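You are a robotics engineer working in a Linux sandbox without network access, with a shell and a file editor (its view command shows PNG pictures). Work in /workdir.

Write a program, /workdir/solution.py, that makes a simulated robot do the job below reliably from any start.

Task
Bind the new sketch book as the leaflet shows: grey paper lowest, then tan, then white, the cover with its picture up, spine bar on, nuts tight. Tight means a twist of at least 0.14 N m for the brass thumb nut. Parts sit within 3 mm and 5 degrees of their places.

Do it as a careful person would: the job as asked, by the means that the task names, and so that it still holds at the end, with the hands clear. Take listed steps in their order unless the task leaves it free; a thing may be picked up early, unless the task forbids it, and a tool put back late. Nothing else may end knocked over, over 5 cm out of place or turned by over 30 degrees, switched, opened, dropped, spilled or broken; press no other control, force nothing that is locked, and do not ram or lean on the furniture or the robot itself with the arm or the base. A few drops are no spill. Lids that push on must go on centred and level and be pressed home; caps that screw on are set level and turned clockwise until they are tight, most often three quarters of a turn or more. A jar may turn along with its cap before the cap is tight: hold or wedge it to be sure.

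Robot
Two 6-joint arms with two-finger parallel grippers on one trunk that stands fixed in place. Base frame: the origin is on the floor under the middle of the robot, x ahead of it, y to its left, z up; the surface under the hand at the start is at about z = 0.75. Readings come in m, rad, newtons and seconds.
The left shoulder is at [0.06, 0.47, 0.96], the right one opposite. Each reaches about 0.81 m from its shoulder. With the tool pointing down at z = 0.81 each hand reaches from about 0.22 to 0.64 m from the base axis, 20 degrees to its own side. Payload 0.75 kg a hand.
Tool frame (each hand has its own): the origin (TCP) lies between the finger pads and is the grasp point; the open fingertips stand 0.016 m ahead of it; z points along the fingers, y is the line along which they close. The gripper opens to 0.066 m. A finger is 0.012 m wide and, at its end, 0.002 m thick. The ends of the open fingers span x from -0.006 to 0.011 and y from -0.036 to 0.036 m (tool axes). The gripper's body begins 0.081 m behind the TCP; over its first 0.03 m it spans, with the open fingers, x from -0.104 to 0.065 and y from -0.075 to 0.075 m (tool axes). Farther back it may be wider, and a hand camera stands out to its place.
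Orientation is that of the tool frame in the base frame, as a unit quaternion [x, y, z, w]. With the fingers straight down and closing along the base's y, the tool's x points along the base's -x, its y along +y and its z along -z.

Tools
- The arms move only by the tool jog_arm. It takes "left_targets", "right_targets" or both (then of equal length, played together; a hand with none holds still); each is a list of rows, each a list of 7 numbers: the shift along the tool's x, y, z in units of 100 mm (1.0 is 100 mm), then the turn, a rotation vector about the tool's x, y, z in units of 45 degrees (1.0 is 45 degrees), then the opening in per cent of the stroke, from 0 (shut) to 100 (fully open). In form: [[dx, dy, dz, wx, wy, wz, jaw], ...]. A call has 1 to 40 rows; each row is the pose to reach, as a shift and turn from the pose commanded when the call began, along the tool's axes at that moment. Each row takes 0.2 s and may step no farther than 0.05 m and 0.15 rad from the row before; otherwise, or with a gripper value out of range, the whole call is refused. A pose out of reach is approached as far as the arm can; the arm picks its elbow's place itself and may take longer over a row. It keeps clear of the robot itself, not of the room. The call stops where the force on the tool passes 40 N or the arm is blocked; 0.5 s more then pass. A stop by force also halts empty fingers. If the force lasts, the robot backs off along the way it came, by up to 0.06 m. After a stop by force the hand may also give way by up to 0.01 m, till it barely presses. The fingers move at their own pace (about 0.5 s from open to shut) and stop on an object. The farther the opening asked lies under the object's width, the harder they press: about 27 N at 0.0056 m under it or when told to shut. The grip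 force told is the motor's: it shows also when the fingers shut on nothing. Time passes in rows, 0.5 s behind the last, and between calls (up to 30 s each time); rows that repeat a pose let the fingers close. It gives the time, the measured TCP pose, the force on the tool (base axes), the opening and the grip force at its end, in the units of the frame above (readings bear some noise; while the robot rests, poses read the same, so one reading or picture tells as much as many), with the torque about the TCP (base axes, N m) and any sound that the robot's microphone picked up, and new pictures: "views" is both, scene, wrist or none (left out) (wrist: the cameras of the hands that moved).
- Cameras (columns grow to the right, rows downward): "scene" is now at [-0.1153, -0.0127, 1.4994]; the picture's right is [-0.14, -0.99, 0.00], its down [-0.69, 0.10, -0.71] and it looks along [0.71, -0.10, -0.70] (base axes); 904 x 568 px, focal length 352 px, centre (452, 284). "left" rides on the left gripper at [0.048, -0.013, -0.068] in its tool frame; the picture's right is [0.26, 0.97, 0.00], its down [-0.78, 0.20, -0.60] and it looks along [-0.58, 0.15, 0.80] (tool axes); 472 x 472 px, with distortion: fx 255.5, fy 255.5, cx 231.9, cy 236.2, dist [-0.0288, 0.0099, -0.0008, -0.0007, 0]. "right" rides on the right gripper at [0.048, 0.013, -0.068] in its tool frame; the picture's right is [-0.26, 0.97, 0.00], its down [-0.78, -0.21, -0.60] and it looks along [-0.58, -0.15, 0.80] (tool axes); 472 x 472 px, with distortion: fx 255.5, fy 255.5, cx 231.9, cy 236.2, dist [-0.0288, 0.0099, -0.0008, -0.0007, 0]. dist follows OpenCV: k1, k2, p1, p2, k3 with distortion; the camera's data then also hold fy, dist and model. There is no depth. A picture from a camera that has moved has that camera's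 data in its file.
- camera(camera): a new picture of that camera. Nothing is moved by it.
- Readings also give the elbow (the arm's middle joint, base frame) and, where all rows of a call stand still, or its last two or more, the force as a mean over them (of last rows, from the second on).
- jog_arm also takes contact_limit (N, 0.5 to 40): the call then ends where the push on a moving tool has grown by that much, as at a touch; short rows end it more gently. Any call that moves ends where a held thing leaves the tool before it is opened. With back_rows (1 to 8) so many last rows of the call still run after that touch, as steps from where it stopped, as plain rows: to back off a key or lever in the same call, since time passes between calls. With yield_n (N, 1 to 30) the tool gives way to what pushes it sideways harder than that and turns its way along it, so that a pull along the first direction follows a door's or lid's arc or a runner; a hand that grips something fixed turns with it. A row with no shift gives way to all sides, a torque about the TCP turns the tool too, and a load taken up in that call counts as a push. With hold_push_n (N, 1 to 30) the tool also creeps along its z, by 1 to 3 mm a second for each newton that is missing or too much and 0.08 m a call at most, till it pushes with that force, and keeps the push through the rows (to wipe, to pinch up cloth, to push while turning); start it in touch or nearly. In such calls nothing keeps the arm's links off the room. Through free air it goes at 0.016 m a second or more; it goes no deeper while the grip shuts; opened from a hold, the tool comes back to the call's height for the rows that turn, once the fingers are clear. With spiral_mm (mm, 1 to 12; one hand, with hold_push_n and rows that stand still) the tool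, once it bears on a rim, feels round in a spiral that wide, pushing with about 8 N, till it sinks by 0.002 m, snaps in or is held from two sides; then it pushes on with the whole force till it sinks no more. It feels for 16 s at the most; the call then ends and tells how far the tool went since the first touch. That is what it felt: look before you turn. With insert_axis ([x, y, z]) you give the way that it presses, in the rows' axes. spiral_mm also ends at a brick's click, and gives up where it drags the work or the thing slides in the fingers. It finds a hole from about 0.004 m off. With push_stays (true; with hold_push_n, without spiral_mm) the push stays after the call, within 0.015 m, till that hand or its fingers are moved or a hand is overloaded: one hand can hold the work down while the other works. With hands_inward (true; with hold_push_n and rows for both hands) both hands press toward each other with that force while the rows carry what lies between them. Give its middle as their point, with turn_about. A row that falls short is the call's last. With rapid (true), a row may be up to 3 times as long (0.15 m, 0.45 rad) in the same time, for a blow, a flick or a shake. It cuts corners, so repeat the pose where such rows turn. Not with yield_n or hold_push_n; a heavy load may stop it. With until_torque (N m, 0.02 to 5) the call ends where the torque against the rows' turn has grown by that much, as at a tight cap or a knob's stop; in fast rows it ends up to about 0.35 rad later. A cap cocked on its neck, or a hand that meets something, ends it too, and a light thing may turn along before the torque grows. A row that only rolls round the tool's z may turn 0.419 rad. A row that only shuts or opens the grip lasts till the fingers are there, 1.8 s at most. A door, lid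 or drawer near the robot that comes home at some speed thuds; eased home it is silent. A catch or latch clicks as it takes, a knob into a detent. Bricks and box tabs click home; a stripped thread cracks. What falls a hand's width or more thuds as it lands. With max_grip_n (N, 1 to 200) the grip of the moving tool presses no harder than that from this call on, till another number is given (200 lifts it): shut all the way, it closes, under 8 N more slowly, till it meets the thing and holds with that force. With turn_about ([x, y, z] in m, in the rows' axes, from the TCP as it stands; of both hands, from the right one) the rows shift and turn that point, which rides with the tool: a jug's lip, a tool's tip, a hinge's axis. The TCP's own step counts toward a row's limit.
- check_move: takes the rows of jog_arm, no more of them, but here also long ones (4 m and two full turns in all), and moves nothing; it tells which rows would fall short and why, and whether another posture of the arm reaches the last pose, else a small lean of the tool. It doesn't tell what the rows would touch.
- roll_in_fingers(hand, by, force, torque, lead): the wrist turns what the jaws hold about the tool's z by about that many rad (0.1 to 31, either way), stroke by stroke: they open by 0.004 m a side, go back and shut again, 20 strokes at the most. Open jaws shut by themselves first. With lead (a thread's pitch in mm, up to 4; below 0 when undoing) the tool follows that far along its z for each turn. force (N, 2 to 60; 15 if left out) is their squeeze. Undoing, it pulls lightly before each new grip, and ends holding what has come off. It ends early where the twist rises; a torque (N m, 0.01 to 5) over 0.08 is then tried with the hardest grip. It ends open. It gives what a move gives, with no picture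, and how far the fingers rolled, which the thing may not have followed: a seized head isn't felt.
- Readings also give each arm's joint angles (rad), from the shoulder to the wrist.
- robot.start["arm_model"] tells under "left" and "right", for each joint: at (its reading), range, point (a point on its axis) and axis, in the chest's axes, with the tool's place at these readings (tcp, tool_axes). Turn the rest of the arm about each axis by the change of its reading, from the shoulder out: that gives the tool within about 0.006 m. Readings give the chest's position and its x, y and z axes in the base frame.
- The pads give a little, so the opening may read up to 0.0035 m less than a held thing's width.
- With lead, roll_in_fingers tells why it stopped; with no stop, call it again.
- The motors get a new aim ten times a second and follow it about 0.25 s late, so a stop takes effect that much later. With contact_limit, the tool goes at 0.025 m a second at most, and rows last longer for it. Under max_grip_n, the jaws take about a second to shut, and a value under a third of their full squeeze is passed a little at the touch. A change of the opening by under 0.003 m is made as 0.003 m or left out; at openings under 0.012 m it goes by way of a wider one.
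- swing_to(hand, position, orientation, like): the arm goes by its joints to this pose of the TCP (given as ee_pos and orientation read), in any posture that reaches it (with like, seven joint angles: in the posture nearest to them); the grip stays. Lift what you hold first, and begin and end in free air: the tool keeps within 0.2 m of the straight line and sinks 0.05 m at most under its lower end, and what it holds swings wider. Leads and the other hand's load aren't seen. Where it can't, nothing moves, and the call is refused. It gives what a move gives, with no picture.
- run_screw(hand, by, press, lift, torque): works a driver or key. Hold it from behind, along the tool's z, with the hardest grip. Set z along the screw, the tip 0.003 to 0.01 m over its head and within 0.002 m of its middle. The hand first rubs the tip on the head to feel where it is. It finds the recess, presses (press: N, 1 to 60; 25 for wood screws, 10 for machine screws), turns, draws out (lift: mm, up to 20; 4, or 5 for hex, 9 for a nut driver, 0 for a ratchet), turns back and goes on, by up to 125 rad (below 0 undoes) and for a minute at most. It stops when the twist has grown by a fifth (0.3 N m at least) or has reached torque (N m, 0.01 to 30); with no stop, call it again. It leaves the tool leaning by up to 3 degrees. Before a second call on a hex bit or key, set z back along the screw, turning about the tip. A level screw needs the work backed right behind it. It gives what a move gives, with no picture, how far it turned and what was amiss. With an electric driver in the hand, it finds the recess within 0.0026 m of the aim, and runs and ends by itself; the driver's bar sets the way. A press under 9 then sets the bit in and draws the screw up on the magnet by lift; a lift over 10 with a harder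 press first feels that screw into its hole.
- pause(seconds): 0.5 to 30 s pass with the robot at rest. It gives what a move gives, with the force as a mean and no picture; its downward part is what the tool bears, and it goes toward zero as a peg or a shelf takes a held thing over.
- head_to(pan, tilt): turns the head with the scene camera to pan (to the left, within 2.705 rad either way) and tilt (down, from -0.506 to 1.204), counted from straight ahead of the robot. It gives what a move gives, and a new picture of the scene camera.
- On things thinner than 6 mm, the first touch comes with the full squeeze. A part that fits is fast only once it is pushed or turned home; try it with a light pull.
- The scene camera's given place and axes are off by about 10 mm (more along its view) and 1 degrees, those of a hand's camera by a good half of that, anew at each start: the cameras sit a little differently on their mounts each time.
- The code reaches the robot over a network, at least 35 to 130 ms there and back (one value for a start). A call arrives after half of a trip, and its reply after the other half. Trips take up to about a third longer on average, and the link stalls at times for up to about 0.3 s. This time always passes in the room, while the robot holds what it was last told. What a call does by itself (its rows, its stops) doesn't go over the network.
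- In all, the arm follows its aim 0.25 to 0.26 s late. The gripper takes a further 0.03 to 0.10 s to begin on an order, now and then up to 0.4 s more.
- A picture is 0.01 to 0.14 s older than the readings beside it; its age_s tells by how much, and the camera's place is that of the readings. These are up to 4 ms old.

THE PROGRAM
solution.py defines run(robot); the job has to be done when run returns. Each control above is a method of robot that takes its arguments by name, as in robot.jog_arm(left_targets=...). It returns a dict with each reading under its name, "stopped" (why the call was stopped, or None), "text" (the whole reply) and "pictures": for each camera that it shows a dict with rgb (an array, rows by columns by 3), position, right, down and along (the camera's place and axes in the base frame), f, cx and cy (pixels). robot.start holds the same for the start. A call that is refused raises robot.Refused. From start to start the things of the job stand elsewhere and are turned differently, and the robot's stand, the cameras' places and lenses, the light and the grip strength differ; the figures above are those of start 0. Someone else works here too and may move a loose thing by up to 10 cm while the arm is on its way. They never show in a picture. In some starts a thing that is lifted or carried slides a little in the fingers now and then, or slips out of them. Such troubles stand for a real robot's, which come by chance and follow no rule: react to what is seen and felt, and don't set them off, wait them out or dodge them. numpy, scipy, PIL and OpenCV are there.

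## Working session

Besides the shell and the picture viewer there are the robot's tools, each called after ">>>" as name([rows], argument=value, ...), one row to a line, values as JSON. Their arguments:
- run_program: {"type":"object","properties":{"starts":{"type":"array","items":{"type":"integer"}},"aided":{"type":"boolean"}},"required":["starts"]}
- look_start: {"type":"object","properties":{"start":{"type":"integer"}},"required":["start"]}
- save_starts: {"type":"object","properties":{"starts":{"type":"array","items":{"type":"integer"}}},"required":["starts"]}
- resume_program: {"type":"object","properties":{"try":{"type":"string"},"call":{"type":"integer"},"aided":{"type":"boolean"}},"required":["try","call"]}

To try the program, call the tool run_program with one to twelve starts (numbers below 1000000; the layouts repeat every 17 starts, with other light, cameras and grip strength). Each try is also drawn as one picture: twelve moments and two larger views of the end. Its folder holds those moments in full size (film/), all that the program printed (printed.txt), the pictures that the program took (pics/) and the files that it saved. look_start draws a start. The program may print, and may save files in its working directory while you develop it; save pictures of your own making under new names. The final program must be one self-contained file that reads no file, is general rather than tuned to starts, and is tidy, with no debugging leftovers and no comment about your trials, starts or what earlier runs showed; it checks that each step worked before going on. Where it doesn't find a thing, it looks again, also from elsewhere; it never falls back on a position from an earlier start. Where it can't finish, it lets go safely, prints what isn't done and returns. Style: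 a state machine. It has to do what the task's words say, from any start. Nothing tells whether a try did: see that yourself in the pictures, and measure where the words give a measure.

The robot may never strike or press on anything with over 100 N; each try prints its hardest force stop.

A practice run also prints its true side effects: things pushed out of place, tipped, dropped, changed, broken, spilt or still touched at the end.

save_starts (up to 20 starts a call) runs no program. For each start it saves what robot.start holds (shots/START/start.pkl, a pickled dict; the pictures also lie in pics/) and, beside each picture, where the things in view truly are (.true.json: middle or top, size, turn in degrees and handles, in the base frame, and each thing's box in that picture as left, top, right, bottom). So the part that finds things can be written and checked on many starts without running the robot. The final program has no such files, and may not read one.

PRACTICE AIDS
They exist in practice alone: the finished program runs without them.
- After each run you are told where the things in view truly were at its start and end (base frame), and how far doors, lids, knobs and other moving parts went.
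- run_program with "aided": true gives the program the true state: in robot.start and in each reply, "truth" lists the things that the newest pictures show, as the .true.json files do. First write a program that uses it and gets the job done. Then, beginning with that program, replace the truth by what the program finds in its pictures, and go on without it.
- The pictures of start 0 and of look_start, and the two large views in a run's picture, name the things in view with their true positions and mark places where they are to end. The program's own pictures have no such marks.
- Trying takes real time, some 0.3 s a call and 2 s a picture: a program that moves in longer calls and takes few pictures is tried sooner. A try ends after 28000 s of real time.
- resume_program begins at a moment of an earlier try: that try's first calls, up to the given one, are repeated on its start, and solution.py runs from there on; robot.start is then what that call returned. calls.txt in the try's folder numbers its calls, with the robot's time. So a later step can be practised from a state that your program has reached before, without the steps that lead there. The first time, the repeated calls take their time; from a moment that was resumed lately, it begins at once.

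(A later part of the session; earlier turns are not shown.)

```bash
cd /workdir; sed -n 1,300p src/h_job.py
```

```text
# ------------------------------------------------------------------ the job

TABLE_HEIGHT = 0.75
TRAVEL_Z = 0.11
HEAD_POSES = ((0.0, 0.9), (-0.15, 0.8), (0.15, 1.0))
WATCH = shifted(0.005, 0.085, 0.14) @ turned(Z, -90) @ turned(Y, -15) @ DOWN       # the left hand over the posts
SIDE_VIEW = shifted(0, 0.15, 0.085) @ turned(Z, -90) @ turned(Y, -20) @ DOWN
LOOKOUTS = ((-0.13, 0.20, 0.22, 0), (0, 0.22, 0.22, 0), (-0.02, 0.11, 0.15, -40), (-0.08, 0.36, 0.22, 0),
            (-0.12, 0.06, 0.22, -60), (0.08, 0.32, 0.20, -20), (0.06, 0.10, 0.17, -70), (-0.05, 0.30, 0.25, 90))
CLEARINGS = ((-0.09, 0.24), (-0.08, 0.17), (-0.02, 0.255), (0.06, 0.24))
THREAD_TILT = 9
NUT_OPENING, STROKE_OPENING, BAR_OPENING = 0.034, 0.030, 0.042
NUT_WIDTH, THREAD_PITCH, GRIP_Z, HOVER = 0.0198, 0.0009, 0.058, 0.022
SWEEP = 2.7                       # of the wrist to either side in a stroke, in rad
SNUG_TWIST, TIGHT_TWIST = 0.07, 0.19
MOST_STATES, MOST_TROUBLES = 400, 20


class Job(Bench):
    """The state machine. Each state is a method that returns the next one, or raises Trouble."""

    def __init__(self, robot):
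        super().__init__()
        self.link = Link(robot)
        self.left, self.right = Hand(self.link, "left"), Hand(self.link, "right")
        self.surveyed = False
        self.held = None           # the tool's pose in the frame of what it holds
        self.bar = None            # the loose bar's pose
        self.nut = None            # the pose of the nut that is being worked with
        self.strokes = 0           # made on that nut
        self.troubles = 0

    @property
    def carrier(self):
        """The hand whose turn it is."""
        return self.right if self.part in PLATES else self.left

    def run(self):
        state = self.find_board
        for count in itertools.count():
            say('==', state.__name__); save_state(self, state.__name__)
            try:
                state = state()
            except Trouble as trouble:
                print(f"{state.__name__}: {trouble}")
                say('TROUBLE', trouble)
                self.troubles += 1
                state = self.recover
            if state is None or debug_stop(state):
                return
            if count > MOST_STATES or self.troubles > MOST_TROUBLES:
                state = self.give_up

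    # ---- the left hand's ways

    def travel(self, T):
        """Takes the left hand to T by way of a height at which it clears the book."""
        hand = self.left
        if hand.tool[2, 3] < TRAVEL_Z - 0.01:
            hand.move(shifted(z=TRAVEL_Z - hand.tool[2, 3]) @ hand.tool, step=0.025)
        hand.swing(shifted(z=max(0, TRAVEL_Z - T[2, 3])) @ T)
        if T[2, 3] < TRAVEL_Z:
            hand.move(T, step=0.025)

    def lookouts(self):
        """Pictures of the board from one place after another."""
        for x, y, z, way in LOOKOUTS:
            self.left.opening = STROKE
            self.travel(self.left.within_reach(shifted(x, y, z) @ turned(Z, way) @ DOWN))
            yield self.bearings(self.left, 2000)

    def choose(self, options, width, what, but=None):
        """The cheapest of (cost, pose) options at which the left hand has room, also on its way down."""
        obstacles = self.obstacles(but)
        for _, T in sorted(options, key=lambda option: option[0]):
            if all(self.left.fits(U, obstacles, width) for U in (T, T @ shifted(z=-0.035), shifted(z=0.035) @ T)):
                return T
        raise Trouble(f"the hand has no room to {what}")

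    # ---- states: getting to know the place

    def find_board(self):
        for hand, side in ((self.left, 1), (self.right, -1)):
            hand.start_afresh()
            hand.opening = STROKE
            up = shifted(z=max(0, 1.06 - hand.tool[2, 3])) @ hand.tool
            hand.move(up, shifted(0.32, 0.58 * side, 1.06) @ DOWN)
        pan, tilt = HEAD_POSES[self.troubles % len(HEAD_POSES)]
        self.link.call("head_to", pan=pan, tilt=tilt)
        view = self.link.view("scene")
        guess = shifted(0.475, 0, TABLE_HEIGHT - TABLE_Z)
        fit = find(view, BOARD + [BACK_COVER], placed(guess, SURROUNDINGS), guess, spread([0.05, 0.07, 0.01], [1, 1, 4]), 8000, 3)
        if fit.share < 0.45:
            raise Trouble("the board with the jig isn't found")
        eye = view.pose[:3, 3]
        middle = eye + rot(np.cross(fit.place[:3, 2], Z)) @ (fit.place[:3, 3] - eye)
        for hand in (self.left, self.right):
            hand.board = level(pose(middle, fit.place[:3, :3]), TABLE_HEIGHT - TABLE_Z)
            if not hand.learn_seat(hand.look(), [block((-2, 2), (-2, 2), (-0.1, TABLE_Z), TABLE.colour)]):
                raise Trouble(f"the {hand.side} camera doesn't see its fingers")
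        return self.survey

    def survey(self):
        """Lets each hand learn its errors from several pictures of the board."""
        self.rack = {part.name: part.in_rack(y) for part, y in zip(PLATES, SLOTS_Y)}
        rounds = {self.right: (shifted(-0.14, -0.14, 0.28) @ turned(Y, -15),
                               shifted(-0.12, -0.12, 0.28) @ turned(Z, 50) @ turned(Y, -10)),
                  self.left: (shifted(-0.13, 0.20, 0.22), shifted(0, 0.22, 0.22), shifted(-0.02, 0.11, 0.15) @ turned(Z, -40))}
        for hand, poses in rounds.items():
            seen = 0
            for T in poses:
                hand.move(hand.within_reach(T @ DOWN))
                seen += self.bearings(hand, 4000).placed
            if seen < 2:
                raise Trouble(f"the {hand.side} camera doesn't find the board")
        return self.study_rack

    def study_rack(self):
        hand = self.right
        for x, y, z in ((-0.14, -0.27, 0.28), (-0.17, -0.29, 0.25), (-0.17, -0.24, 0.25)):
            hand.move(hand.within_reach(shifted(x, y, z) @ DOWN))
            rack = read_rack(self.bearings(hand, 4000), BOARD + SURROUNDINGS)
            if rack:
                self.rack, self.surveyed = rack, True
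                self.travel(WATCH)
                self.left.settle(WATCH, 0.003)
                self.bearings(self.left)
                return self.take_plate
        raise Trouble("the papers and the cover aren't told apart in the rack")

    # ---- states: the papers and the cover

    def take_plate(self):
        """Takes the plate by its faces at its near upper corner and lifts it out of the rack."""
        hand, part = self.right, self.part
        width, length, thickness = part.size
        way = rot(Z * -65 * DEG) @ Y
        hold = pose((0.020 - width / 2, 0.032 - part.hole_y - length / 2, thickness / 2), np.c_[np.cross(Z, way), Z, way])
        before = self.rack[part.name] @ hold @ shifted(z=-0.06)
        above = hand.solve(shifted(z=0.10) @ before, WRIST_UP)
        if above is None:
            raise Trouble(f"the {part.name} is out of reach")
        hand.opening = 0.030
        hand.go([above])
        hand.move(before)
        hand.settle(before, 0.003)
        view = self.bearings(hand, 2000, landmarks=self.rack_solids())
        fit = find(view, [part.solid], self.scenery(but=part), self.rack[part.name], RACK_PLAY)
        say('in rack', tw(inv(self.rack[part.name]) @ fit.place), round(fit.share, 2))
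        if fit.share < 0.4:
            raise Trouble(f"the {part.name} isn't seen in the rack")
        grasp = fit.place @ hold
        hand.move(grasp, step=0.015)
        hand.settle(grasp, 0.002)
        hand.grip(0)
        say('width', hand.width, self.link.now['right_finger_force'])
        if not hand.holds(thickness):
            raise Trouble(f"the {part.name} isn't between the fingers")
        self.held = inv(fit.place) @ hand.tool
        hand.move(shifted(z=0.04) @ grasp, step=0.01)
        hand.move(shifted(z=0.215) @ grasp, step=0.025)
        return self.carry_plate

    def watch_part(self, wide=False):
        """The pose of the held plate or bar as the left hand's camera sees it. It may have slid in the fingers."""
        hand, part = self.carrier, self.part
        if not hand.holds(part.size[1 if part is BAR else 2]):
            raise Trouble(f"the {part.name} has left the fingers")
        guess, fingers = hand.tool @ inv(self.held), placed(hand.tool, Finger.pair(hand.width))
        view = self.bearings(self.left, 600 * (hand is self.left), fingers + [part.solid.at(guess)])
        guess, fingers = hand.tool @ inv(self.held), placed(hand.tool, Finger.pair(hand.width))
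        searches = [(spread(0.002, 1), 600), (adjoint(self.held) @ spread([0.012, 0.003, 0.012], [2.5, 8, 2.5]), 12000)]
        for sigma, samples in searches[wide:]:
            fit = find(view, [part.solid], self.scenery(but=part) + fingers, guess, sigma, samples)
            if fit.share > 0.6:
                self.held = inv(fit.place) @ hand.tool
                say('in hand', tw(inv(guess) @ fit.place), (self.held[:3, 3] * 1000).round(1)) if samples > 600 else None
                return fit.place
        raise Trouble(f"the {part.name} isn't seen in the hand")

    def carry_plate(self):
        self.rack.pop(self.part.name, None)
        self.find_book(self.bearings(self.left))
        self.right.move(shifted(-0.01, -0.12, 0.23) @ turned(X, -70) @ self.held,
                        shifted(0, 0, 0.11) @ turned(X, -40) @ self.held, step=0.025)
        return self.bring_plate

    def bring_plate(self):
        self.watch_part(wide=True)
        self.right.move(self.book @ shifted(0, 0.05, 0.085) @ turned(X, -15) @ self.held, step=0.015)
        return self.thread_part

    def thread_part(self):
        """Steers the three holes onto the posts. Where the part stays on their tips, it tries a little to the side."""
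        hand, aside, stalls = self.carrier, np.zeros(3), 0
        tilt, aim = turned(X, 0 if self.part is BAR else -THREAD_TILT), 0.005
        for _ in range(40):
            holes = apply(inv(self.book) @ self.watch_part(), np.outer(POST_X, X)) - [[x, POST_Y, TIP_Z] for x in POST_X]
            high = holes[:, 2].max()
            say('holes', (holes * 1000).round(1).tolist(), 'aim', round(aim * 1000, 1), 'aside', (aside * 1000).round(1), self.link.now[hand.side + '_wrist_force'])
            if high < -0.005:
                return self.release_bar if self.part is BAR else self.release_plate
            if aim < -0.003 and high > -0.002:
                stalls += 1
                aside = rot(Z * 2.4 * stalls) @ X * 0.0008 * math.sqrt(stalls // 2)
            miss = norm((holes - aside)[:, :2], axis=1).max()
            if miss < 0.0015 or high < -0.002:
                aim = max(high - 0.005, -0.009)
            else:
                aim = 0.004 if miss > 0.003 else min(max(high, 0.001), 0.003)
            hand.move(self.on_post(0, TIP_Z + aim) @ pose(aside) @ tilt @ self.held, step=0.01)
        raise Trouble(f"the {self.part.name} doesn't go onto the posts")

    def release_plate(self):
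        hand = self.right
        hand.grip(np.clip(2 * (hand.tool[2, 3] - self.stack_z - 0.02), 0.02, STROKE), rows=4)
        self.held = None
        out = shifted(x=-0.055, z=0.003) @ hand.tool
        hand.move(out, step=0.008)
        hand.move(shifted(-0.01, 0, 0.05) @ out, shifted(-0.01, 0, 0.22) @ out @ turned(Z, -45))
        return self.check_part

    def check_part(self):
        """Looks whether the part lies flat in its place."""
        part = self.part
        for T in (WATCH, SIDE_VIEW, shifted(-0.03, 0, 0.04) @ WATCH):
            if norm(to_twist(inv(self.left.tool) @ T)) > 0.02:
                self.left.opening = STROKE
                self.travel(T)
            lying = [part.solid.at(self.on_post(0, self.stack_z))]
            view = self.bearings(self.left, 600 * (part is BAR), lying)
            self.find_posts(view, lying)
            seat = self.on_post(0, self.stack_z)
            fit = find(view, [part.solid], self.scenery(), seat, spread([0.001, 0.002, 0.004], [2, 2, 1]))
            miss = inv(seat) @ fit.place
            say('seated', tw(miss), round(fit.share, 2))
            if fit.share > 0.6 and norm(miss[:2, 3]) < 0.003 and abs(miss[2, 3]) < 0.0025 and lean(miss) < 2:
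                break
        else:
            raise Trouble(f"the {part.name} doesn't lie in its place")
        fit = find(view, [part.solid], self.scenery(), seat, spread([0.0007, 0.0007, 0], [0, 0, 0.7]), 0)
        if part is COVER and not shows_picture(view, fit.place):
            print("The cover's picture isn't up.")
            return self.give_up
        self.stack.append(part.solid.at(inv(self.book) @ fit.place))
        return self.take_plate if self.part in PLATES else self.find_bar if self.part else self.find_nuts

    # ---- states: the spine bar

    def find_bar(self):
        self.right.go([np.r_[0.2, self.right.angles[1:]]])
        for view in self.lookouts():
            self.spots, self.bar = spot_nuts(view, self.scenery()), spot_bar(view, self.scenery())
            if self.bar is not None:
                return self.take_bar
        raise Trouble("the spine bar isn't found")

    def take_bar(self):
        hand, options = self.left, []
        for end, pitch in itertools.product((0, 180), range(-35, 30, 5)):
            hold = turned(Y, pitch) @ DOWN @ shifted(-0.004, 0, -0.014)
            if hand.stretch(self.on_post(0, TIP_Z + 0.02) @ hold) < REACH:
                bar = self.bar @ turned(Z, end)
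                options.append((abs(pitch + 10) + abs(heading(bar)), self.off_ground(bar @ hold, BAR_OPENING)))
        grasp = self.choose(options, BAR_OPENING, "take the spine bar")
        bar = self.bar @ turned(Z, 180 * ((inv(self.bar) @ grasp)[0, 0] > 0))
        hold = inv(bar) @ grasp
        hand.opening = BAR_OPENING
        self.travel(grasp @ shifted(z=-0.035))
        for back in (0.012, 0):
            view = self.bearings(hand, 1500, [BAR.solid.at(bar)])
            fit = find(view, [BAR.solid], self.scenery(), bar, spread([0.002, 0.002, 0.001], 1))
            say('bar', tw(bar), tw(fit.place), round(fit.share, 2))
            if fit.share < 0.55:
                return self.find_bar
            bar = fit.place
            hand.move(bar @ hold @ shifted(z=-back), step=0.015)
        hand.settle(bar @ hold, 0.0015)
        hand.grip(0)
        say('width', hand.width)
        if not hand.holds(BAR.size[1]):
            raise Trouble("the spine bar isn't between the fingers")
        self.held = inv(bar) @ hand.tool
        return self.carry_bar

    def carry_bar(self):
        self.travel(self.on_post(0, TIP_Z + 0.015) @ self.held)
        self.watch_part(wide=True)
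        return self.thread_part

    def release_bar(self):
        hand = self.left
        hand.move(self.on_post(0, self.stack_z + 0.004) @ self.held, step=0.005)
        hand.grip(BAR_OPENING)
        self.held = None
        hand.move(hand.tool @ shifted(z=-0.05), step=0.02)
        return self.check_part

    # ---- states: fetching a nut
```

```bash
cd /workdir; sed -n 300,600p src/h_job.py
```

```text
    def find_nuts(self):
        self.spots = []
        for view in self.lookouts():
            self.spots += [p for p in spot_nuts(view, self.scenery()) if all(norm(p - q) > 0.02 for q in self.spots)]
            if len(self.spots) >= len(self.free_posts):
                break
        say('spots', np.round(self.spots, 3).tolist())
        if not self.spots:
            raise Trouble("no loose nut is found")
        self.spots.sort(key=lambda p: self.left.stretch(pose(p) @ DOWN))
        self.spots.insert(0, self.spots.pop(self.troubles % len(self.spots)))
        return self.study_nut

    def study_nut(self):
        """Looks at the first loose nut from two sides to see how it lies."""
        hand, sights = self.left, []
        hand.opening = STROKE
        for side in (-1, 1):
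            spot = self.spots[0]
            way = hand.outwards(spot)
            options = [(abs(turn - 55 * side) + 1000 * height + 0.5 * abs(pitch),
                        pose(spot) @ turned(Z, way + turn) @ turned(Y, pitch) @ DOWN @ shifted(0.035, 0, -height))
                       for turn in range(-120, 121, 15) for height in (0.05, 0.07, 0.09) for pitch in (0, -10, -20, -30)]
            self.travel(self.choose(options, STROKE, "look at a nut", spot))
            view = self.bearings(hand, 1500)
            near = [p for p in spot_nuts(view, self.scenery()) if norm(p[:2] - spot[:2]) < 0.025]
            if not near:
                return self.find_nuts
            self.spots[0] = near[0]
            sights.append((view, near[0]))
        self.nut = resting_nut(sights, self.scenery())
        if self.nut is None:
            raise Trouble("it isn't plain how a nut lies")
        return self.take_nut

    def over_nut(self, nut, tips):
        """The left tool's pose round a nut with its tips at a height, leaning as far as the arm's reach needs."""
        head = apply(nut, [0, 0, 0.002])
        for pitch in range(30):
            T = (pose(head) @ turned(Z, self.left.outwards(head)) @ turned(Y, -pitch) @ DOWN
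                 @ shifted(z=head[2] - tips - 0.016 - 0.0001 * pitch))
            if self.left.stretch(T) < REACH:
                break
        return T

    def nut_grasps(self):
        """Grasps of the nut, cheapest where it needs the least turning before it can go on the farthest free post."""
        wanted = -lean(self.over_nut(self.on_post(max(self.free_posts), ON_TIP_Z + HOVER), ON_TIP_Z + HOVER) @ DOWN)
        tilt, head = lean(self.nut), apply(self.nut, [0, 0, 0.002])
        outwards, top = self.left.outwards(head), math.atan2(self.nut[1, 2], self.nut[0, 2]) / DEG
        ways = [(top, tilt), (top + 180, -tilt)] if 10 < tilt < 170 else [(outwards + turn, tilt) for turn in range(-165, 166, 15)]
        for (way, tilt), pitch in itertools.product(ways, range(-40, 39, 2)):
            cost = 0.03 * abs((way - outwards + 180) % 360 - 180)
            if abs(tilt) < 10:
                cost += abs(pitch - wanted) + 10 * (pitch > wanted + 0.5)
            else:
                cost += 2 * max(0, abs(pitch - tilt) - 39) + 0.1 * max(abs(pitch), abs(pitch - tilt)) + 3 * (pitch < -20)
            yield cost, pose(head) @ turned(Z, way) @ turned(Y, pitch) @ DOWN @ shifted(-0.003, 0, -0.012)

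    def take_nut(self):
        hand = self.left
        options = ((cost, self.off_ground(T, NUT_OPENING)) for cost, T in self.nut_grasps())
        grasp = self.choose(options, NUT_OPENING, "take a nut", self.nut[:3, 3])
        hand.opening = NUT_OPENING
        self.travel(grasp @ shifted(z=-0.03))
        hold = inv(self.nut) @ grasp
        for back in (0.008, 0):
            fit = find_nut(self.bearings(hand, 1000), self.scenery(), self.nut, samples=300)
            say('nut', tw(inv(self.nut) @ fit.place), round(fit.share, 2), 'hand', tw(inv(hold) @ inv(fit.place) @ hand.tool))
            if fit.share < 0.45:
                return self.find_nuts
            self.nut = fit.place
            hand.move(self.nut @ hold @ shifted(z=-back), step=0.012)
        hand.settle(self.nut @ hold, 0.0013, 5)
        hand.grip(0)
        say('width', hand.width)
        if not hand.holds(NUT_WIDTH):
            raise Trouble("the nut isn't between the fingers")
        fit = find_nut(self.bearings(hand, 600), self.scenery(), self.nut, samples=300)
        self.held = inv(fit.place) @ hand.tool
        say('in hand', tw(inv(hold) @ self.held), (inv(self.held)[:3, 3] * 1000).round(1), round(fit.share, 2), 'pitch', round(lean(hand.tool @ DOWN)))
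        del self.spots[0]
        return self.carry_nut if lean(self.nut) < 10 else self.right_nut

    def right_nut(self):
        """Sets the nut down in the open, as nearly upright as the wrist can turn it."""
        hand, options = self.left, []
        for (x, y), turn, pitch in itertools.product(CLEARINGS, range(-150, 151, 30), range(-40, 39, 2)):
            spot = np.array([x, y, 0])
            T = pose(spot) @ turned(Z, hand.outwards(spot) + turn) @ turned(Y, pitch) @ DOWN @ shifted(z=-0.012)
            nut = T @ inv(self.held)
            lowest = min(solid.at(nut).lowest() for solid in NUT)
            crowded = any(norm(p[:2] - spot[:2]) < 0.06 for p in self.spots)
            cost = lean(nut) + 0.03 * abs(turn) + 2 * CLEARINGS.index((x, y)) + 100 * crowded
            options.append((cost, shifted(z=0.0005 - lowest) @ T))
        options.sort(key=lambda option: option[0])
        T = self.choose([(cost, self.off_ground(T, NUT_OPENING)) for cost, T in options[:200]], NUT_OPENING, "set a nut down")
        self.travel(shifted(z=0.025) @ T)
        self.bearings(hand, 1000, placed(hand.tool @ inv(self.held), NUT))
        if not hand.holds(NUT_WIDTH):
            raise Trouble("the nut has left the fingers")
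        hand.move(shifted(z=0.005) @ T, step=0.01)
        hand.settle(T, 0.0015, 5)
        self.spots.insert(0, (hand.tool @ inv(self.held))[:3, 3])
        say('set down', tw(hand.tool @ inv(self.held)), 'lean', lean(hand.tool @ inv(self.held)))
        hand.grip(NUT_OPENING)
        self.held = None
        hand.move(hand.tool @ shifted(z=-0.03), step=0.012)
        return self.study_nut

    def carry_nut(self):
        hand = self.left
        hold = turned(Z, -heading(self.held @ DOWN)) @ self.held
        for x, turn in itertools.product(sorted(self.free_posts, reverse=True), (0, 150)):
            above = self.on_post(x, ON_TIP_Z + HOVER)
            way = turned(Z, hand.outwards(above[:3, 3]) + turn - heading(self.book))
            T = above @ way @ hold
            if hand.stretch(T) < REACH + 0.004 and hand.solve(T) is not None:
                self.post, self.held = x, way @ hold
                self.travel(T)
                return self.seat_nut
        return self.right_nut

    def watch_held_nut(self):
        """A picture and the held nut's pose in it. It may have slid in the fingers."""
        hand = self.left
        if not hand.holds(NUT_WIDTH):
            raise Trouble("the nut has left the fingers")
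        view = self.bearings(hand, 400, placed(hand.tool @ inv(self.held), NUT))
        guess = hand.tool @ inv(self.held)
        fit = find(view, NUT, self.scenery(), guess, spread([0.0015, 0.0015, 0.001], 0), 300, 3)
        say('   slid', tw(inv(guess) @ fit.place), round(fit.share, 2))
        if fit.share < 0.55:
            sigma = adjoint(self.held) @ spread([0.003, 0.0005, 0.003], [2, 12, 0])
            wide = find(view, NUT, self.scenery(), guess, sigma, 3000, 3)
            say('   slid wide', tw(inv(guess) @ wide.place), round(wide.share, 2))
            fit = wide if wide.share > fit.share + 0.15 else fit
        if fit.share < 0.4:
            raise Trouble("the nut isn't seen in the fingers")
        self.held = inv(fit.place) @ hand.tool
        return view, fit.place

    def seat_nut(self):
        """Steers the nut onto the tip of its post."""
        hand, aim, presses = self.left, 0.008, 0
        view, nut = self.watch_held_nut()
        self.find_posts(view, placed(nut, NUT))
        for _ in range(12):
            hand.move(self.on_post(self.post, ON_TIP_Z + aim) @ self.held, step=0.008)
            miss = (inv(self.on_post(self.post, ON_TIP_Z)) @ self.watch_held_nut()[1])[:3, 3]
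            say('nut-post', (miss * 1000).round(1), 'aim', aim * 1000, self.link.now['left_wrist_force'])
            presses += aim < 0
            if aim < 0 and miss[2] < 0.0009 + 0.0003 * presses and norm(miss[:2]) < 0.0017 + 0.0003 * presses:
                self.heights[self.post], self.held, self.strokes = ON_TIP_Z, None, 0
                self.leave_nut()
                return self.turn_nut
            aim = -0.002 if norm(miss[:2]) < (0.004 if miss[2] < 0.003 else 0.0015) else 0.008
        raise Trouble("the nut doesn't go onto its post")

    # ---- states: screwing a nut down

    def leave_nut(self):
        self.left.grip(STROKE_OPENING, 2)
        self.left.move(self.left.tool @ shifted(z=self.left.tool[2, 3] - 0.085), step=0.012)

    def watch_screwed_nut(self):
        """Measures where the book lies. Returns the pose of the nut on its post."""
        hand, height = self.left, self.heights[self.post]
        view, nut = hand.look(), placed(self.on_post(self.post, height), NUT)
        hand.learn_place(view, BOARD, SURROUNDINGS + self.movable() + nut, 400)
        self.find_book(view, nut, play=0)
        fit = find(view, NUT, self.scenery(), self.on_post(self.post, height), spread([0.0015, 0.0015, 0.0002], 0), 600, 3)
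        say('nut on post', (fit.place[:3, 3] * 1000).round(1), round(fit.share, 2))
        if fit.share < 0.4:
            raise Trouble("the nut isn't seen on its post")
        return fit.place

    def grip_nut(self, roll, squeeze, inside):
        """Turns the open hand back to a roll and takes the nut again, so far inside the pads."""
        hand = self.left
        self.strokes += 1
        if self.strokes > 25:
            raise Trouble("the nut doesn't run down its post")
        T = self.over_nut(self.on_post(self.post, self.heights[self.post]), 0.070)
        if lean(inv(T) @ hand.tool) > 2 or norm((T - hand.tool)[:3, 3]) > 0.01:
            hand.swing(T)
        hand.roll(roll - hand.angles[5])
        T = self.over_nut(self.watch_screwed_nut(), GRIP_Z)
        hand.lower(shifted(y=0.0007) @ T @ turned(Z, heading(inv(T) @ hand.tool)) @ shifted(-inside), 0.0015)
        report(self, 'low')
        hand.grip(NUT_WIDTH - squeeze, 2)
        if hand.holds(NUT_WIDTH, 0.002) and self.book[1, 3] < -0.004:
            hand.move(shifted(y=-self.book[1, 3]) @ hand.tool, step=0.005)
            self.book[1, 3] = 0
        hand.bear_down()
        report(self, 'shut')

    def twist_nut(self, angle, step, twist):
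        """Turns the held nut clockwise and lets go. Returns whether it took the twist."""
        hand, start, firm = self.left, self.left.angles[5], False
        if hand.holds(NUT_WIDTH, 0.002):
            stopped = hand.roll(angle, step, until_torque=twist + 0.002 * lean(hand.tool @ DOWN))
            firm = hand.holds(NUT_WIDTH, 0.002) and "torque" in (stopped or "")
            sunk = (hand.angles[5] - start) / (2 * math.pi) * THREAD_PITCH
            self.heights[self.post] = max(SEATED_Z, self.heights[self.post] - sunk)
        report(self, 'turned %.2f firm %d height %.1f' % (hand.angles[5] - start, firm, self.heights[self.post] * 1000))
        self.leave_nut()
        return firm

    def turn_nut(self):
        self.grip_nut(-SWEEP, 0.003, 0.001)
        snug = self.twist_nut(2 * SWEEP, 0.3, SNUG_TWIST)
        return self.tighten_nut if snug or self.heights[self.post] <= SEATED_Z else self.turn_nut

    def tighten_nut(self):
        """Ends when the nut has taken the full twist in two strokes running."""
        for _ in range(2):
            self.grip_nut(-0.45, 0.0073, 0.003)
            if not self.twist_nut(0.9, 0.05, TIGHT_TWIST):
                return self.tighten_nut if self.heights[self.post] <= SEATED_Z else self.turn_nut
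        self.tight.add(self.post)
        return self.check_posts

    def check_posts(self):
        """Looks from the side which posts bear a nut, and how far down it is."""
        hand, self.post = self.left, None
        hand.opening = STROKE
        self.travel(SIDE_VIEW)
        view = self.bearings(hand, 1500)
        self.find_book(view)
        known, self.heights = self.heights, {}
        found = {x: nut_height(view, self.scenery(), self.on_post(x, (SEATED_Z + ON_TIP_Z) / 2)) for x in POST_X}
        say('on posts', found, 'known', known)
        self.heights = {x: SEATED_Z if x in self.tight else z for x, z in found.items() if z is not None}
        self.tight &= set(self.heights)
        for x in set(self.heights) - self.tight:
            self.post, self.strokes, hand.opening = x, 0, STROKE_OPENING
            self.travel(self.over_nut(self.on_post(x, self.heights[x]), 0.070))
            return self.turn_nut
        return self.find_nuts if self.free_posts else self.finish

    # ---- states: the end, and mishaps

    def finish(self):
        self.travel(shifted(-0.1, 0.25, 0.25) @ DOWN)
        print("The sketch book is bound.")

    def recover(self):
        """Takes the work up again after a trouble, by what the hand holds and what is left to do."""
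        if not self.surveyed:
            return self.find_board
        hand, part = self.carrier, self.part
        hand.doubt_board(0.002)
        if self.held is not None and hand.holds(part.size[1 if part is BAR else 2] if part else NUT_WIDTH):
            if part is None and norm((hand.tool @ inv(self.held) - self.on_post(self.post or 0, ON_TIP_Z))[:3, 3]) > 0.004:
                return self.right_nut
            if part:
                hand.move(shifted(z=0.03) @ hand.tool, step=0.01)
                return self.carry_bar if part is BAR else self.bring_plate
        self.let_go(hand)
        if part is None:
            return self.check_posts
        if part is BAR:
            return self.find_bar
        return self.take_plate if part.name in self.rack else self.give_up

    def let_go(self, hand):
        """Opens the hand where it is and draws it back."""
        self.held = None
        hand.grip(max(hand.opening, min(STROKE, hand.width + 0.012)))
        hand.move(hand.tool @ shifted(z=-0.05), step=0.015)

    def give_up(self):
        """Lowers what is held onto what lies under it, lets go and tells what isn't done."""
        hand = self.carrier
        try:
            if self.held is not None:
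                solids = placed(hand.tool @ inv(self.held), [self.part.solid] if self.part else NUT)
                points = np.vstack([solid.outline(-Z)[0] for solid in solids] + [apply(hand.tool, hand_skin(hand.width))])
                gap = (points[:, 2] - np.maximum(ground(self.scenery(), points[:, :2]), TABLE_Z)).min()
                hand.move(shifted(z=min(0, 0.001 - gap)) @ hand.tool, step=0.01)
            if self.surveyed:
                self.let_go(hand)
                hand.move(shifted(z=0.08) @ hand.tool)
        except Trouble as trouble:
            print(f"give_up: {trouble}")
        missing = [f"the {part.name} isn't on" for part in PARTS[len(self.stack) - 1:]]
        print("Not done: " + ", ".join(missing + [f"{len(POST_X) - len(self.tight)} of the nuts aren't tight."]))


def run(robot):
    Job(robot).run()
```

```bash
cd /workdir; for f in dev/mk.sh dev/res.sh dev/lg.sh dev/z_debug.py dev/x2.py dev/x3.py dev/strokes.py dev/show.py dev/yaw.py dev/n14.py; do echo "#### $f"; cat $f; done
```

```text
#### dev/mk.sh
#!/bin/bash
cd /workdir; cat src/[a-y]_*.py "$@" > solution.py; python dev/lint.py; python -c "exec(open('solution.py').read())"
#### dev/res.sh
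#!/bin/bash
# res.sh RUN CALL [FROM] [UNTIL] [MAXN]
cd /workdir; python dev/embed.py $1 $2; echo "FROM='$3'; UNTIL='$4'.split(','); MAXN=${5:-999}" >> dev/st.py; dev/mk.sh dev/z_debug.py dev/st.py dev/x3.py
#### dev/lg.sh
#!/bin/bash
grep -v '^    fit' /workdir/runs/$1*/log.txt | grep -v -e truth | cut -c1-${2:-170}
#### dev/z_debug.py
import pickle,time,os
np.set_printoptions(precision=4,suppress=True,linewidth=170)
def tw(T):
    t=to_twist(T); return '[%s | %s]'%(' '.join('%.1f'%x for x in t[:3]*1000),' '.join('%.1f'%x for x in t[3:]/DEG))
DBG=dict(n=0,fits=[],link=None,moves=[])
_view=Link.view
def view_(self,camera):
    v=_view(self,camera); DBG['n']+=1; v.n=DBG['n']; v.cam=camera; DBG['link']=self
    pickle.dump(dict(rgb=v.rgb,focal=v.focal,centre=v.centre,dist=v.dist,pose=v.pose),open('v%03d.pkl'%v.n,'wb')); return v
Link.view=view_
_call=Link.call
def call_(self,name,**kw):
    DBG['calls']=DBG.get('calls',0)+1
    r=_call(self,name,**kw)
    if r.get('stopped'): say('   STOPPED',name,r['stopped'])
    if 'sound' in r['text'] or 'heard' in r['text']: say('   SOUND',[l for l in r['text'].split('\n') if 'sound' in l or 'heard' in l])
    return r
Link.call=call_
_locate=locate
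def plain(s): return (s.corners,) if isinstance(s,Finger) else (s.place,s.size,s.colour,s.round,s.holes)
def locate(view,model,others,guess,sigma,*a,**k):
    fit=_locate(view,model,others,guess,sigma,*a,**k)
    n=getattr(view,'n',0)
    if not hasattr(view,'saved'):
        view.saved=True; pickle.dump(dict(rgb=view.rgb,focal=view.focal,centre=view.centre,dist=view.dist,pose=view.pose),open('v%03d.pkl'%n,'wb'))
    DBG['fits'].append(dict(n=n,model=[plain(s) for s in model],others=[plain(s) for s in others],guess=guess,sigma=sigma,pose=view.pose,place=fit.place.copy(),share=fit.share,mask=np.packbits(view.mask),a=a,k=k))
    if True: (print if DBG.get('verbose',False) else DBG.setdefault('log',[]).append)('    fit %d v%d %s %d solids share %.2f n %d cost %.1f moved %s'%(len(DBG['fits'])-1,n,getattr(view,'cam','')[:1],len(model),fit.share,fit.count,fit.cost,tw(inv(guess)@fit.place)))
    return fit
_play=Hand.play
def play_(self,commands):
    q0,c0=self.angles,self.command.copy(); r=_play(self,commands)
    DBG['moves'].append(dict(side=self.side,q0=q0,c0=c0,q=self.angles,c=self.command.copy(),n=len(commands),t=self.link.now['time_s'],w=self.width)); return r
Hand.play=play_
def dump():
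    open('log.txt','w').write('\n'.join(DBG.get('log',[]))+'\n')
    pickle.dump(DBG.get('truths',{}),open('truths.pkl','wb')); pickle.dump(DBG['fits'],open('fits.pkl','wb')); pickle.dump(DBG['moves'],open('moves.pkl','wb'))
def say(*a): DBG.setdefault('log',[]).append(' '.join(map(str,('[%d %.0fs]'%(DBG.get('calls',0),DBG['link'].now['time_s'] if DBG['link'] else 0),*a))))
def debug_stop(state):
    DBG['nstates']=DBG.get('nstates',0)+1
    if state.__name__ in DBG.get('until',()) or DBG['nstates']>=DBG.get('maxn',9999):
        save_state(state.__self__,state.__name__); return True
def report(self,what):
    h,n=self.left,self.link.now
    say('  ',what,'tip',((inv(self.on_post(self.post,0))@h.tool@shifted(z=0.016))[:3,3]*1000).round(1),'lean %.1f'%lean(h.tool@DOWN),'j6 %.2f'%h.angles[5],'w %.1f'%(h.width*1000),n['left_finger_force'],'F',n['left_wrist_force'],'Tz %.2f'%np.dot(n['left_torque'],-h.tool[:3,2]))
def state_of(job):
    return dict(book=job.book,rack=job.rack,stack=[plain(p) for p in job.stack],held=job.held,hands={h.side:{k:v for k,v in h.__dict__.items() if k!='link'} for h in(job.left,job.right)},extra={k:v for k,v in job.__dict__.items() if k not in('link','left','right','book','rack','stack','held')})
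def restore(job,s):
    job.book,job.rack,job.held=s['book'],s['rack'],s['held']; job.stack=[Solid(*t) for t in s['stack']]
    job.__dict__.update(s['extra'])
    for h in(job.left,job.right): h.__dict__.update(s['hands'][h.side])
def save_state(job,name):
    pickle.dump((state_of(job),name),open('state%03d.pkl'%DBG.get('calls',0),'wb'))
def truth_hook():
    call=Link.call
    def c2(self,name,**kw):
        r=call(self,name,**kw)
        if name=='camera' and r.get('truth') and DBG.get('truth',True):
            DBG.setdefault('truths',{})[DBG['n']+1]=r['truth']
            say('     truth',' '.join('%s%s y%s t%s'%(x['name'][:4],x['centre'],x['yaw'],x['tilt']) for x in r['truth'] if x['name'][:4] in DBG.get('show',('bras','back','spin'))))
        return r
    Link.call=c2
#### dev/x2.py
def run(robot):
    job=Job(robot); DBG['link']=job.link; truth_hook()
    try: job.run()
    finally: dump()
#### dev/x3.py
def run(robot):
    job=Job(robot); DBG['link']=job.link; restore(job,STATE); truth_hook(); DBG['until']=UNTIL; DBG['maxn']=MAXN
    job.find_board=getattr(job,FROM or STATE_NAME)
    try: job.run()
    finally: dump()
#### dev/strokes.py
import re,sys,glob
for d in sorted(glob.glob('/workdir/runs/%s*'%sys.argv[1])):
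    print(d); out=[]; low=None; state=''
    for l in open(d+'/log.txt'):
        if '== seat_nut' in l:
            if out: print('  ',' '.join(out)); out=[]
        if 'TROUBLE' in l and out: out.append('!')
        if 'STOPPED' in l and 'left the tool' in l: out.append('LEFT')
        m=re.search(r'shut tip \[(.*?)\] lean (\S+) j6 (\S+) w (\S+) (\S+)',l)
        if m: low=m
        m=re.search(r'turned (\S+) firm (\d) height (\S+) tip \[(.*?)\] lean (\S+) .* Tz (\S+)',l)
        if m:
            hard=float(low.group(3))>-1.5
            if not out: out.append('lean %s:'%m.group(5))
            out.append('%s%s%s(h%s z%.0f-%.0f T%s)'%('H' if hard else '',m.group(1),'*' if m.group(2)=='1' else '',m.group(3),float(low.group(1).split()[2]),float(m.group(4).split()[2]),m.group(6).replace('0.','.')))
    if out: print('  ',' '.join(out))
#### dev/show.py
# show.py run cols scale fit-numbers (a-b ranges) ; vN shows the raw view
exec(open('/workdir/dev/lib.py').read())
def unplain(t): return Finger(t[0]) if len(t)==1 else Solid(*t)
def getview(d,n):
    p=pickle.load(open('%s/v%03d.pkl'%(d,n),'rb')); v=View.__new__(View); v.__dict__.update(p); v._blurred={}; v.pose=p.get('pose',p.get('told')); v.mask=np.zeros(v.rgb.shape[:2],np.uint8); return v
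def getfit(d,fits,k):
    f=fits[k]; v=getview(d,f['n']); v.mask=np.unpackbits(f['mask'])[:v.mask.size].reshape(v.mask.shape)
    v.pose=f.get('pose',v.pose)
    return v,[unplain(t) for t in f['model']],[unplain(t) for t in f['others']],f
def rundir(s): return sorted(glob.glob('/workdir/runs/%s*'%s))[0] if not os.path.isdir('/workdir/runs/'+s) else '/workdir/runs/'+s
if __name__=='__main__':
    d=rundir(sys.argv[1]); fits=pickle.load(open(d+'/fits.pkl','rb')); ims=[]; s=float(sys.argv[3]); crop=None
    for a in sys.argv[4:]:
        if a[0]=='c': crop=[int(int(x)*s) for x in a[1:].split(',')]; continue
        raw=a[0]=='v'; a=a.lstrip('v'); lo,hi=(a.split('-')*2)[:2]
        for k in range(int(lo),int(hi)+1):
            if raw: im=drawv(getview(d,k),[],s); lab='v%d'%k
            else: v,m,o,f=getfit(d,fits,k); im=drawv(v,overlay(v,f['place'],m,o),s); lab='%d v%d %.2f'%(k,f['n'],f['share'])
            if crop: im=im[crop[1]:crop[3],crop[0]:crop[2]].copy()
            cv2.putText(im,lab,(3,14),0,0.5,(255,0,255),1); ims.append(im)
    mont(ims,'/workdir/v/a.png',int(sys.argv[2]))
#### dev/yaw.py
import re,sys,glob
d=sorted(glob.glob('/workdir/runs/%s*'%sys.argv[1]))[0]; lo,hi=int(sys.argv[2]),int(sys.argv[3])
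post=None; last=None; tot=0; pend=None; shut=''
for l in open(d+'/log.txt'):
    m=re.match(r'\[(\d+) ',l)
    if not m: continue
    n=int(m.group(1))
    if '== seat_nut' in l: last=None; tot=0; pend=None; known=None
    if 'truth' in l:
        nuts=[(eval(c),float(y)) for c,y in re.findall(r'bras(\[.*?\]) y(\S+)',l)]; nuts=[x for x in nuts if x[0][2]>0.815]
        b=re.search(r'back(\[.*?\]) y(\S+)',l); cur=(nuts,b)
    m=re.search(r'nut on post \[(.*?)\] (\S+)',l)
    if m and cur[1]:
        x=float(m.group(1).split()[0])/1000; c=eval(cur[1].group(1))
        nut=min(cur[0],key=lambda t:abs(t[0][0]-c[0]-x))
        if last is not None:
            dy=(last-nut[1])%360
            if pend is None and dy>300: dy-=360
            if pend is not None and pend<1 and dy>200: dy-=360
            tot+=dy
            if lo<=n<=hi: print('     -> nut turned %.0f total %.0f z %.3f  seen %s %s book %s'%(dy,tot,nut[0][2],m.group(1),m.group(2),c))
        last=nut[1]; pend=None
    m=re.search(r'turned (\S+) firm',l)
    if m: pend=float(m.group(1))
    if lo<=n<=hi and ('shut tip' in l or 'turned' in l or 'TROUBLE' in l or 'seat_nut' in l or 'on posts' in l): print(re.sub(r' +',' ',l.strip())[:150])
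#### dev/n14.py
exec(open('/workdir/dev/show.py').read().split("if __name__")[0])
def say(*a): pass
import re
cases=[]
for r in ('028_start0','028_start4','028_start9','028_start14','028_start13','028_start6'):
    d=rundir(r); fits=pickle.load(open(d+'/fits.pkl','rb')); L=open(d+'/log.txt').read().split('\n'); ks=[]
    for a,b in zip(L,L[1:]):
        if 'nut on post' in b: ks.append(int(a.split()[1]))
    if r=='028_start13': ks=ks[:20]
    for k in ks[::max(1,len(ks)//9)]: cases.append((r,k)+getfit(d,fits,k))
print(len(cases))
def model(D,lo,hi,rim):
    return [Solid(shifted(z=(lo+hi)/2),(D,D,hi-lo),BRASS,True,((0,0,rim),) if rim else ()),NUT[1]]
for D,lo,hi,rim in [(0.0198,-0.0017,0.0059,0.0094),(0.0198,-0.0017,0.0059,0),(0.0202,-0.0017,0.0059,0),(0.0206,-0.0017,0.0059,0),(0.0206,-0.0012,0.0055,0),(0.021,-0.001,0.005,0),(0.0206,-0.002,0.005,0),(0.0206,-0.002,0.006,0),(0.0202,-0.0025,0.006,0)]:
    sh=[];zs=[];mv=[]
    for r,k,v,m,o,f in cases:
        fit=locate(v,model(D,lo,hi,rim),o,f['guess'],f['sigma'],300,3); sh.append(fit.share); mv.append((inv(f['guess'])@fit.place)[:2,3]*1000)
        f2=locate(v,model(D,lo,hi,rim),o,fit.place,spread([0.002,0.002,0.003],0),0,3); zs.append((inv(fit.place)@f2.place)[2,3]*1000)
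    print(D,lo,hi,rim,'share mean %.2f p10 %.2f min %.2f'%(np.mean(sh),np.percentile(sh,10),min(sh)),'free z %.1f +- %.1f'%(np.mean(zs),np.std(zs)),'move',np.mean(mv,0).round(1),np.std(mv,0).round(1),flush=True)
```

```bash
cd /workdir; dev/lg.sh 028_start6 | awk -F'[][ ]' '$2>=150' | grep -n -e '==' -e spots -e rest -e TROUBLE -e 'on posts' | sed -n 1,90p; ls runs/028_start6 | grep -v -e '^v[0-9]' -e state
```

```text
1:[152 208s] spots [[-0.126, 0.12, 0.007], [-0.051, 0.218, 0.007], [-0.003, 0.389, -0.005]]
2:[152 208s] == study_nut
4:[159 221s] rest {0: np.float64(0.89), 40: np.float64(0.7), 85: np.float64(0.49), 180: np.float64(0.49)} [ -3.  388.4  -6. ] [0. 0. 1.] tri [ -2.6 388.5  -4.1]
5:[159 221s] == take_nut
12:[172 236s] == carry_nut
13:[175 242s] == seat_nut
20:[182 247s] == turn_nut
27:[190 258s] == tighten_nut
39:[211 288s] == turn_nut
46:[219 296s] == tighten_nut
52:[229 311s] == turn_nut
59:[239 322s] == tighten_nut
72:[259 349s] == check_posts
77:[263 353s] on posts {-0.047: None, 0.0: None, 0.047: np.float64(0.06302538255059423)} known {0.047: np.float64(0.06321625033051004)}
78:[263 353s] == find_nuts
79:[266 359s] spots [[-0.126, 0.12, 0.007], [-0.051, 0.218, 0.007]]
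80:[266 359s] == study_nut
81:[269 366s] == find_nuts
82:[272 371s] spots [[-0.126, 0.12, 0.007], [-0.051, 0.218, 0.007]]
83:[272 371s] == study_nut
84:[275 378s] == find_nuts
85:[278 384s] spots [[-0.126, 0.12, 0.007], [-0.051, 0.218, 0.007]]
86:[278 384s] == study_nut
87:[281 390s] == find_nuts
88:[284 396s] spots [[-0.126, 0.12, 0.007], [-0.051, 0.218, 0.007]]
89:[284 396s] == study_nut
90:[287 402s] == find_nuts
91:[290 408s] spots [[-0.126, 0.12, 0.007], [-0.051, 0.218, 0.007]]
92:[290 408s] == study_nut
93:[293 414s] == find_nuts
94:[296 420s] spots [[-0.126, 0.12, 0.007], [-0.051, 0.218, 0.007]]
95:[296 420s] == study_nut
96:[299 426s] == find_nuts
97:[302 432s] spots [[-0.126, 0.12, 0.007], [-0.051, 0.218, 0.007]]
98:[302 432s] == study_nut
99:[305 438s] == find_nuts
100:[308 444s] spots [[-0.126, 0.12, 0.007], [-0.051, 0.218, 0.007]]
101:[308 444s] == study_nut
102:[311 450s] == find_nuts
103:[314 456s] spots [[-0.126, 0.12, 0.007], [-0.051, 0.218, 0.007]]
104:[314 456s] == study_nut
105:[317 462s] == find_nuts
106:[320 468s] spots [[-0.126, 0.12, 0.007], [-0.051, 0.218, 0.007]]
107:[320 468s] == study_nut
108:[323 474s] == find_nuts
109:[326 480s] spots [[-0.126, 0.12, 0.007], [-0.051, 0.218, 0.007]]
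110:[326 480s] == study_nut
111:[329 486s] == find_nuts
112:[332 492s] spots [[-0.126, 0.12, 0.007], [-0.051, 0.218, 0.007]]
113:[332 492s] == study_nut
114:[335 498s] == find_nuts
115:[338 504s] spots [[-0.126, 0.12, 0.007], [-0.051, 0.218, 0.007]]
116:[338 504s] == study_nut
117:[341 510s] == find_nuts
118:[344 516s] spots [[-0.126, 0.12, 0.007], [-0.051, 0.218, 0.007]]
119:[344 516s] == study_nut
120:[347 522s] == find_nuts
121:[350 528s] spots [[-0.126, 0.12, 0.007], [-0.051, 0.218, 0.007]]
122:[350 528s] == study_nut
123:[353 534s] == find_nuts
124:[356 540s] spots [[-0.126, 0.12, 0.007], [-0.051, 0.218, 0.007]]
125:[356 540s] == study_nut
126:[359 546s] == find_nuts
127:[362 552s] spots [[-0.126, 0.12, 0.007], [-0.051, 0.218, 0.007]]
128:[362 552s] == study_nut
129:[365 558s] == find_nuts
130:[368 564s] spots [[-0.126, 0.12, 0.007], [-0.051, 0.218, 0.007]]
131:[368 564s] == study_nut
132:[371 570s] == find_nuts
133:[374 576s] spots [[-0.126, 0.12, 0.007], [-0.051, 0.218, 0.007]]
134:[374 576s] == study_nut
135:[377 582s] == find_nuts
136:[380 588s] spots [[-0.126, 0.12, 0.007], [-0.051, 0.218, 0.007]]
137:[380 588s] == study_nut
138:[383 595s] == find_nuts
139:[386 601s] spots [[-0.126, 0.12, 0.007], [-0.051, 0.218, 0.007]]
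140:[386 601s] == study_nut
141:[389 607s] == find_nuts
142:[392 613s] spots [[-0.126, 0.12, 0.007], [-0.051, 0.218, 0.007]]
143:[392 613s] == study_nut
144:[395 619s] == find_nuts
145:[398 625s] spots [[-0.126, 0.12, 0.007], [-0.051, 0.218, 0.007]]
146:[398 625s] == study_nut
147:[401 631s] == find_nuts
148:[404 637s] spots [[-0.126, 0.12, 0.007], [-0.051, 0.218, 0.007]]
149:[404 637s] == study_nut
150:[407 643s] == find_nuts
151:[410 649s] spots [[-0.126, 0.12, 0.007], [-0.051, 0.218, 0.007]]
152:[410 649s] == study_nut
153:[413 655s] == find_nuts
calls.txt
film
film.png
fits.pkl
log.txt
moves.pkl
pics
printed.txt
solution.py
truths.pkl
```

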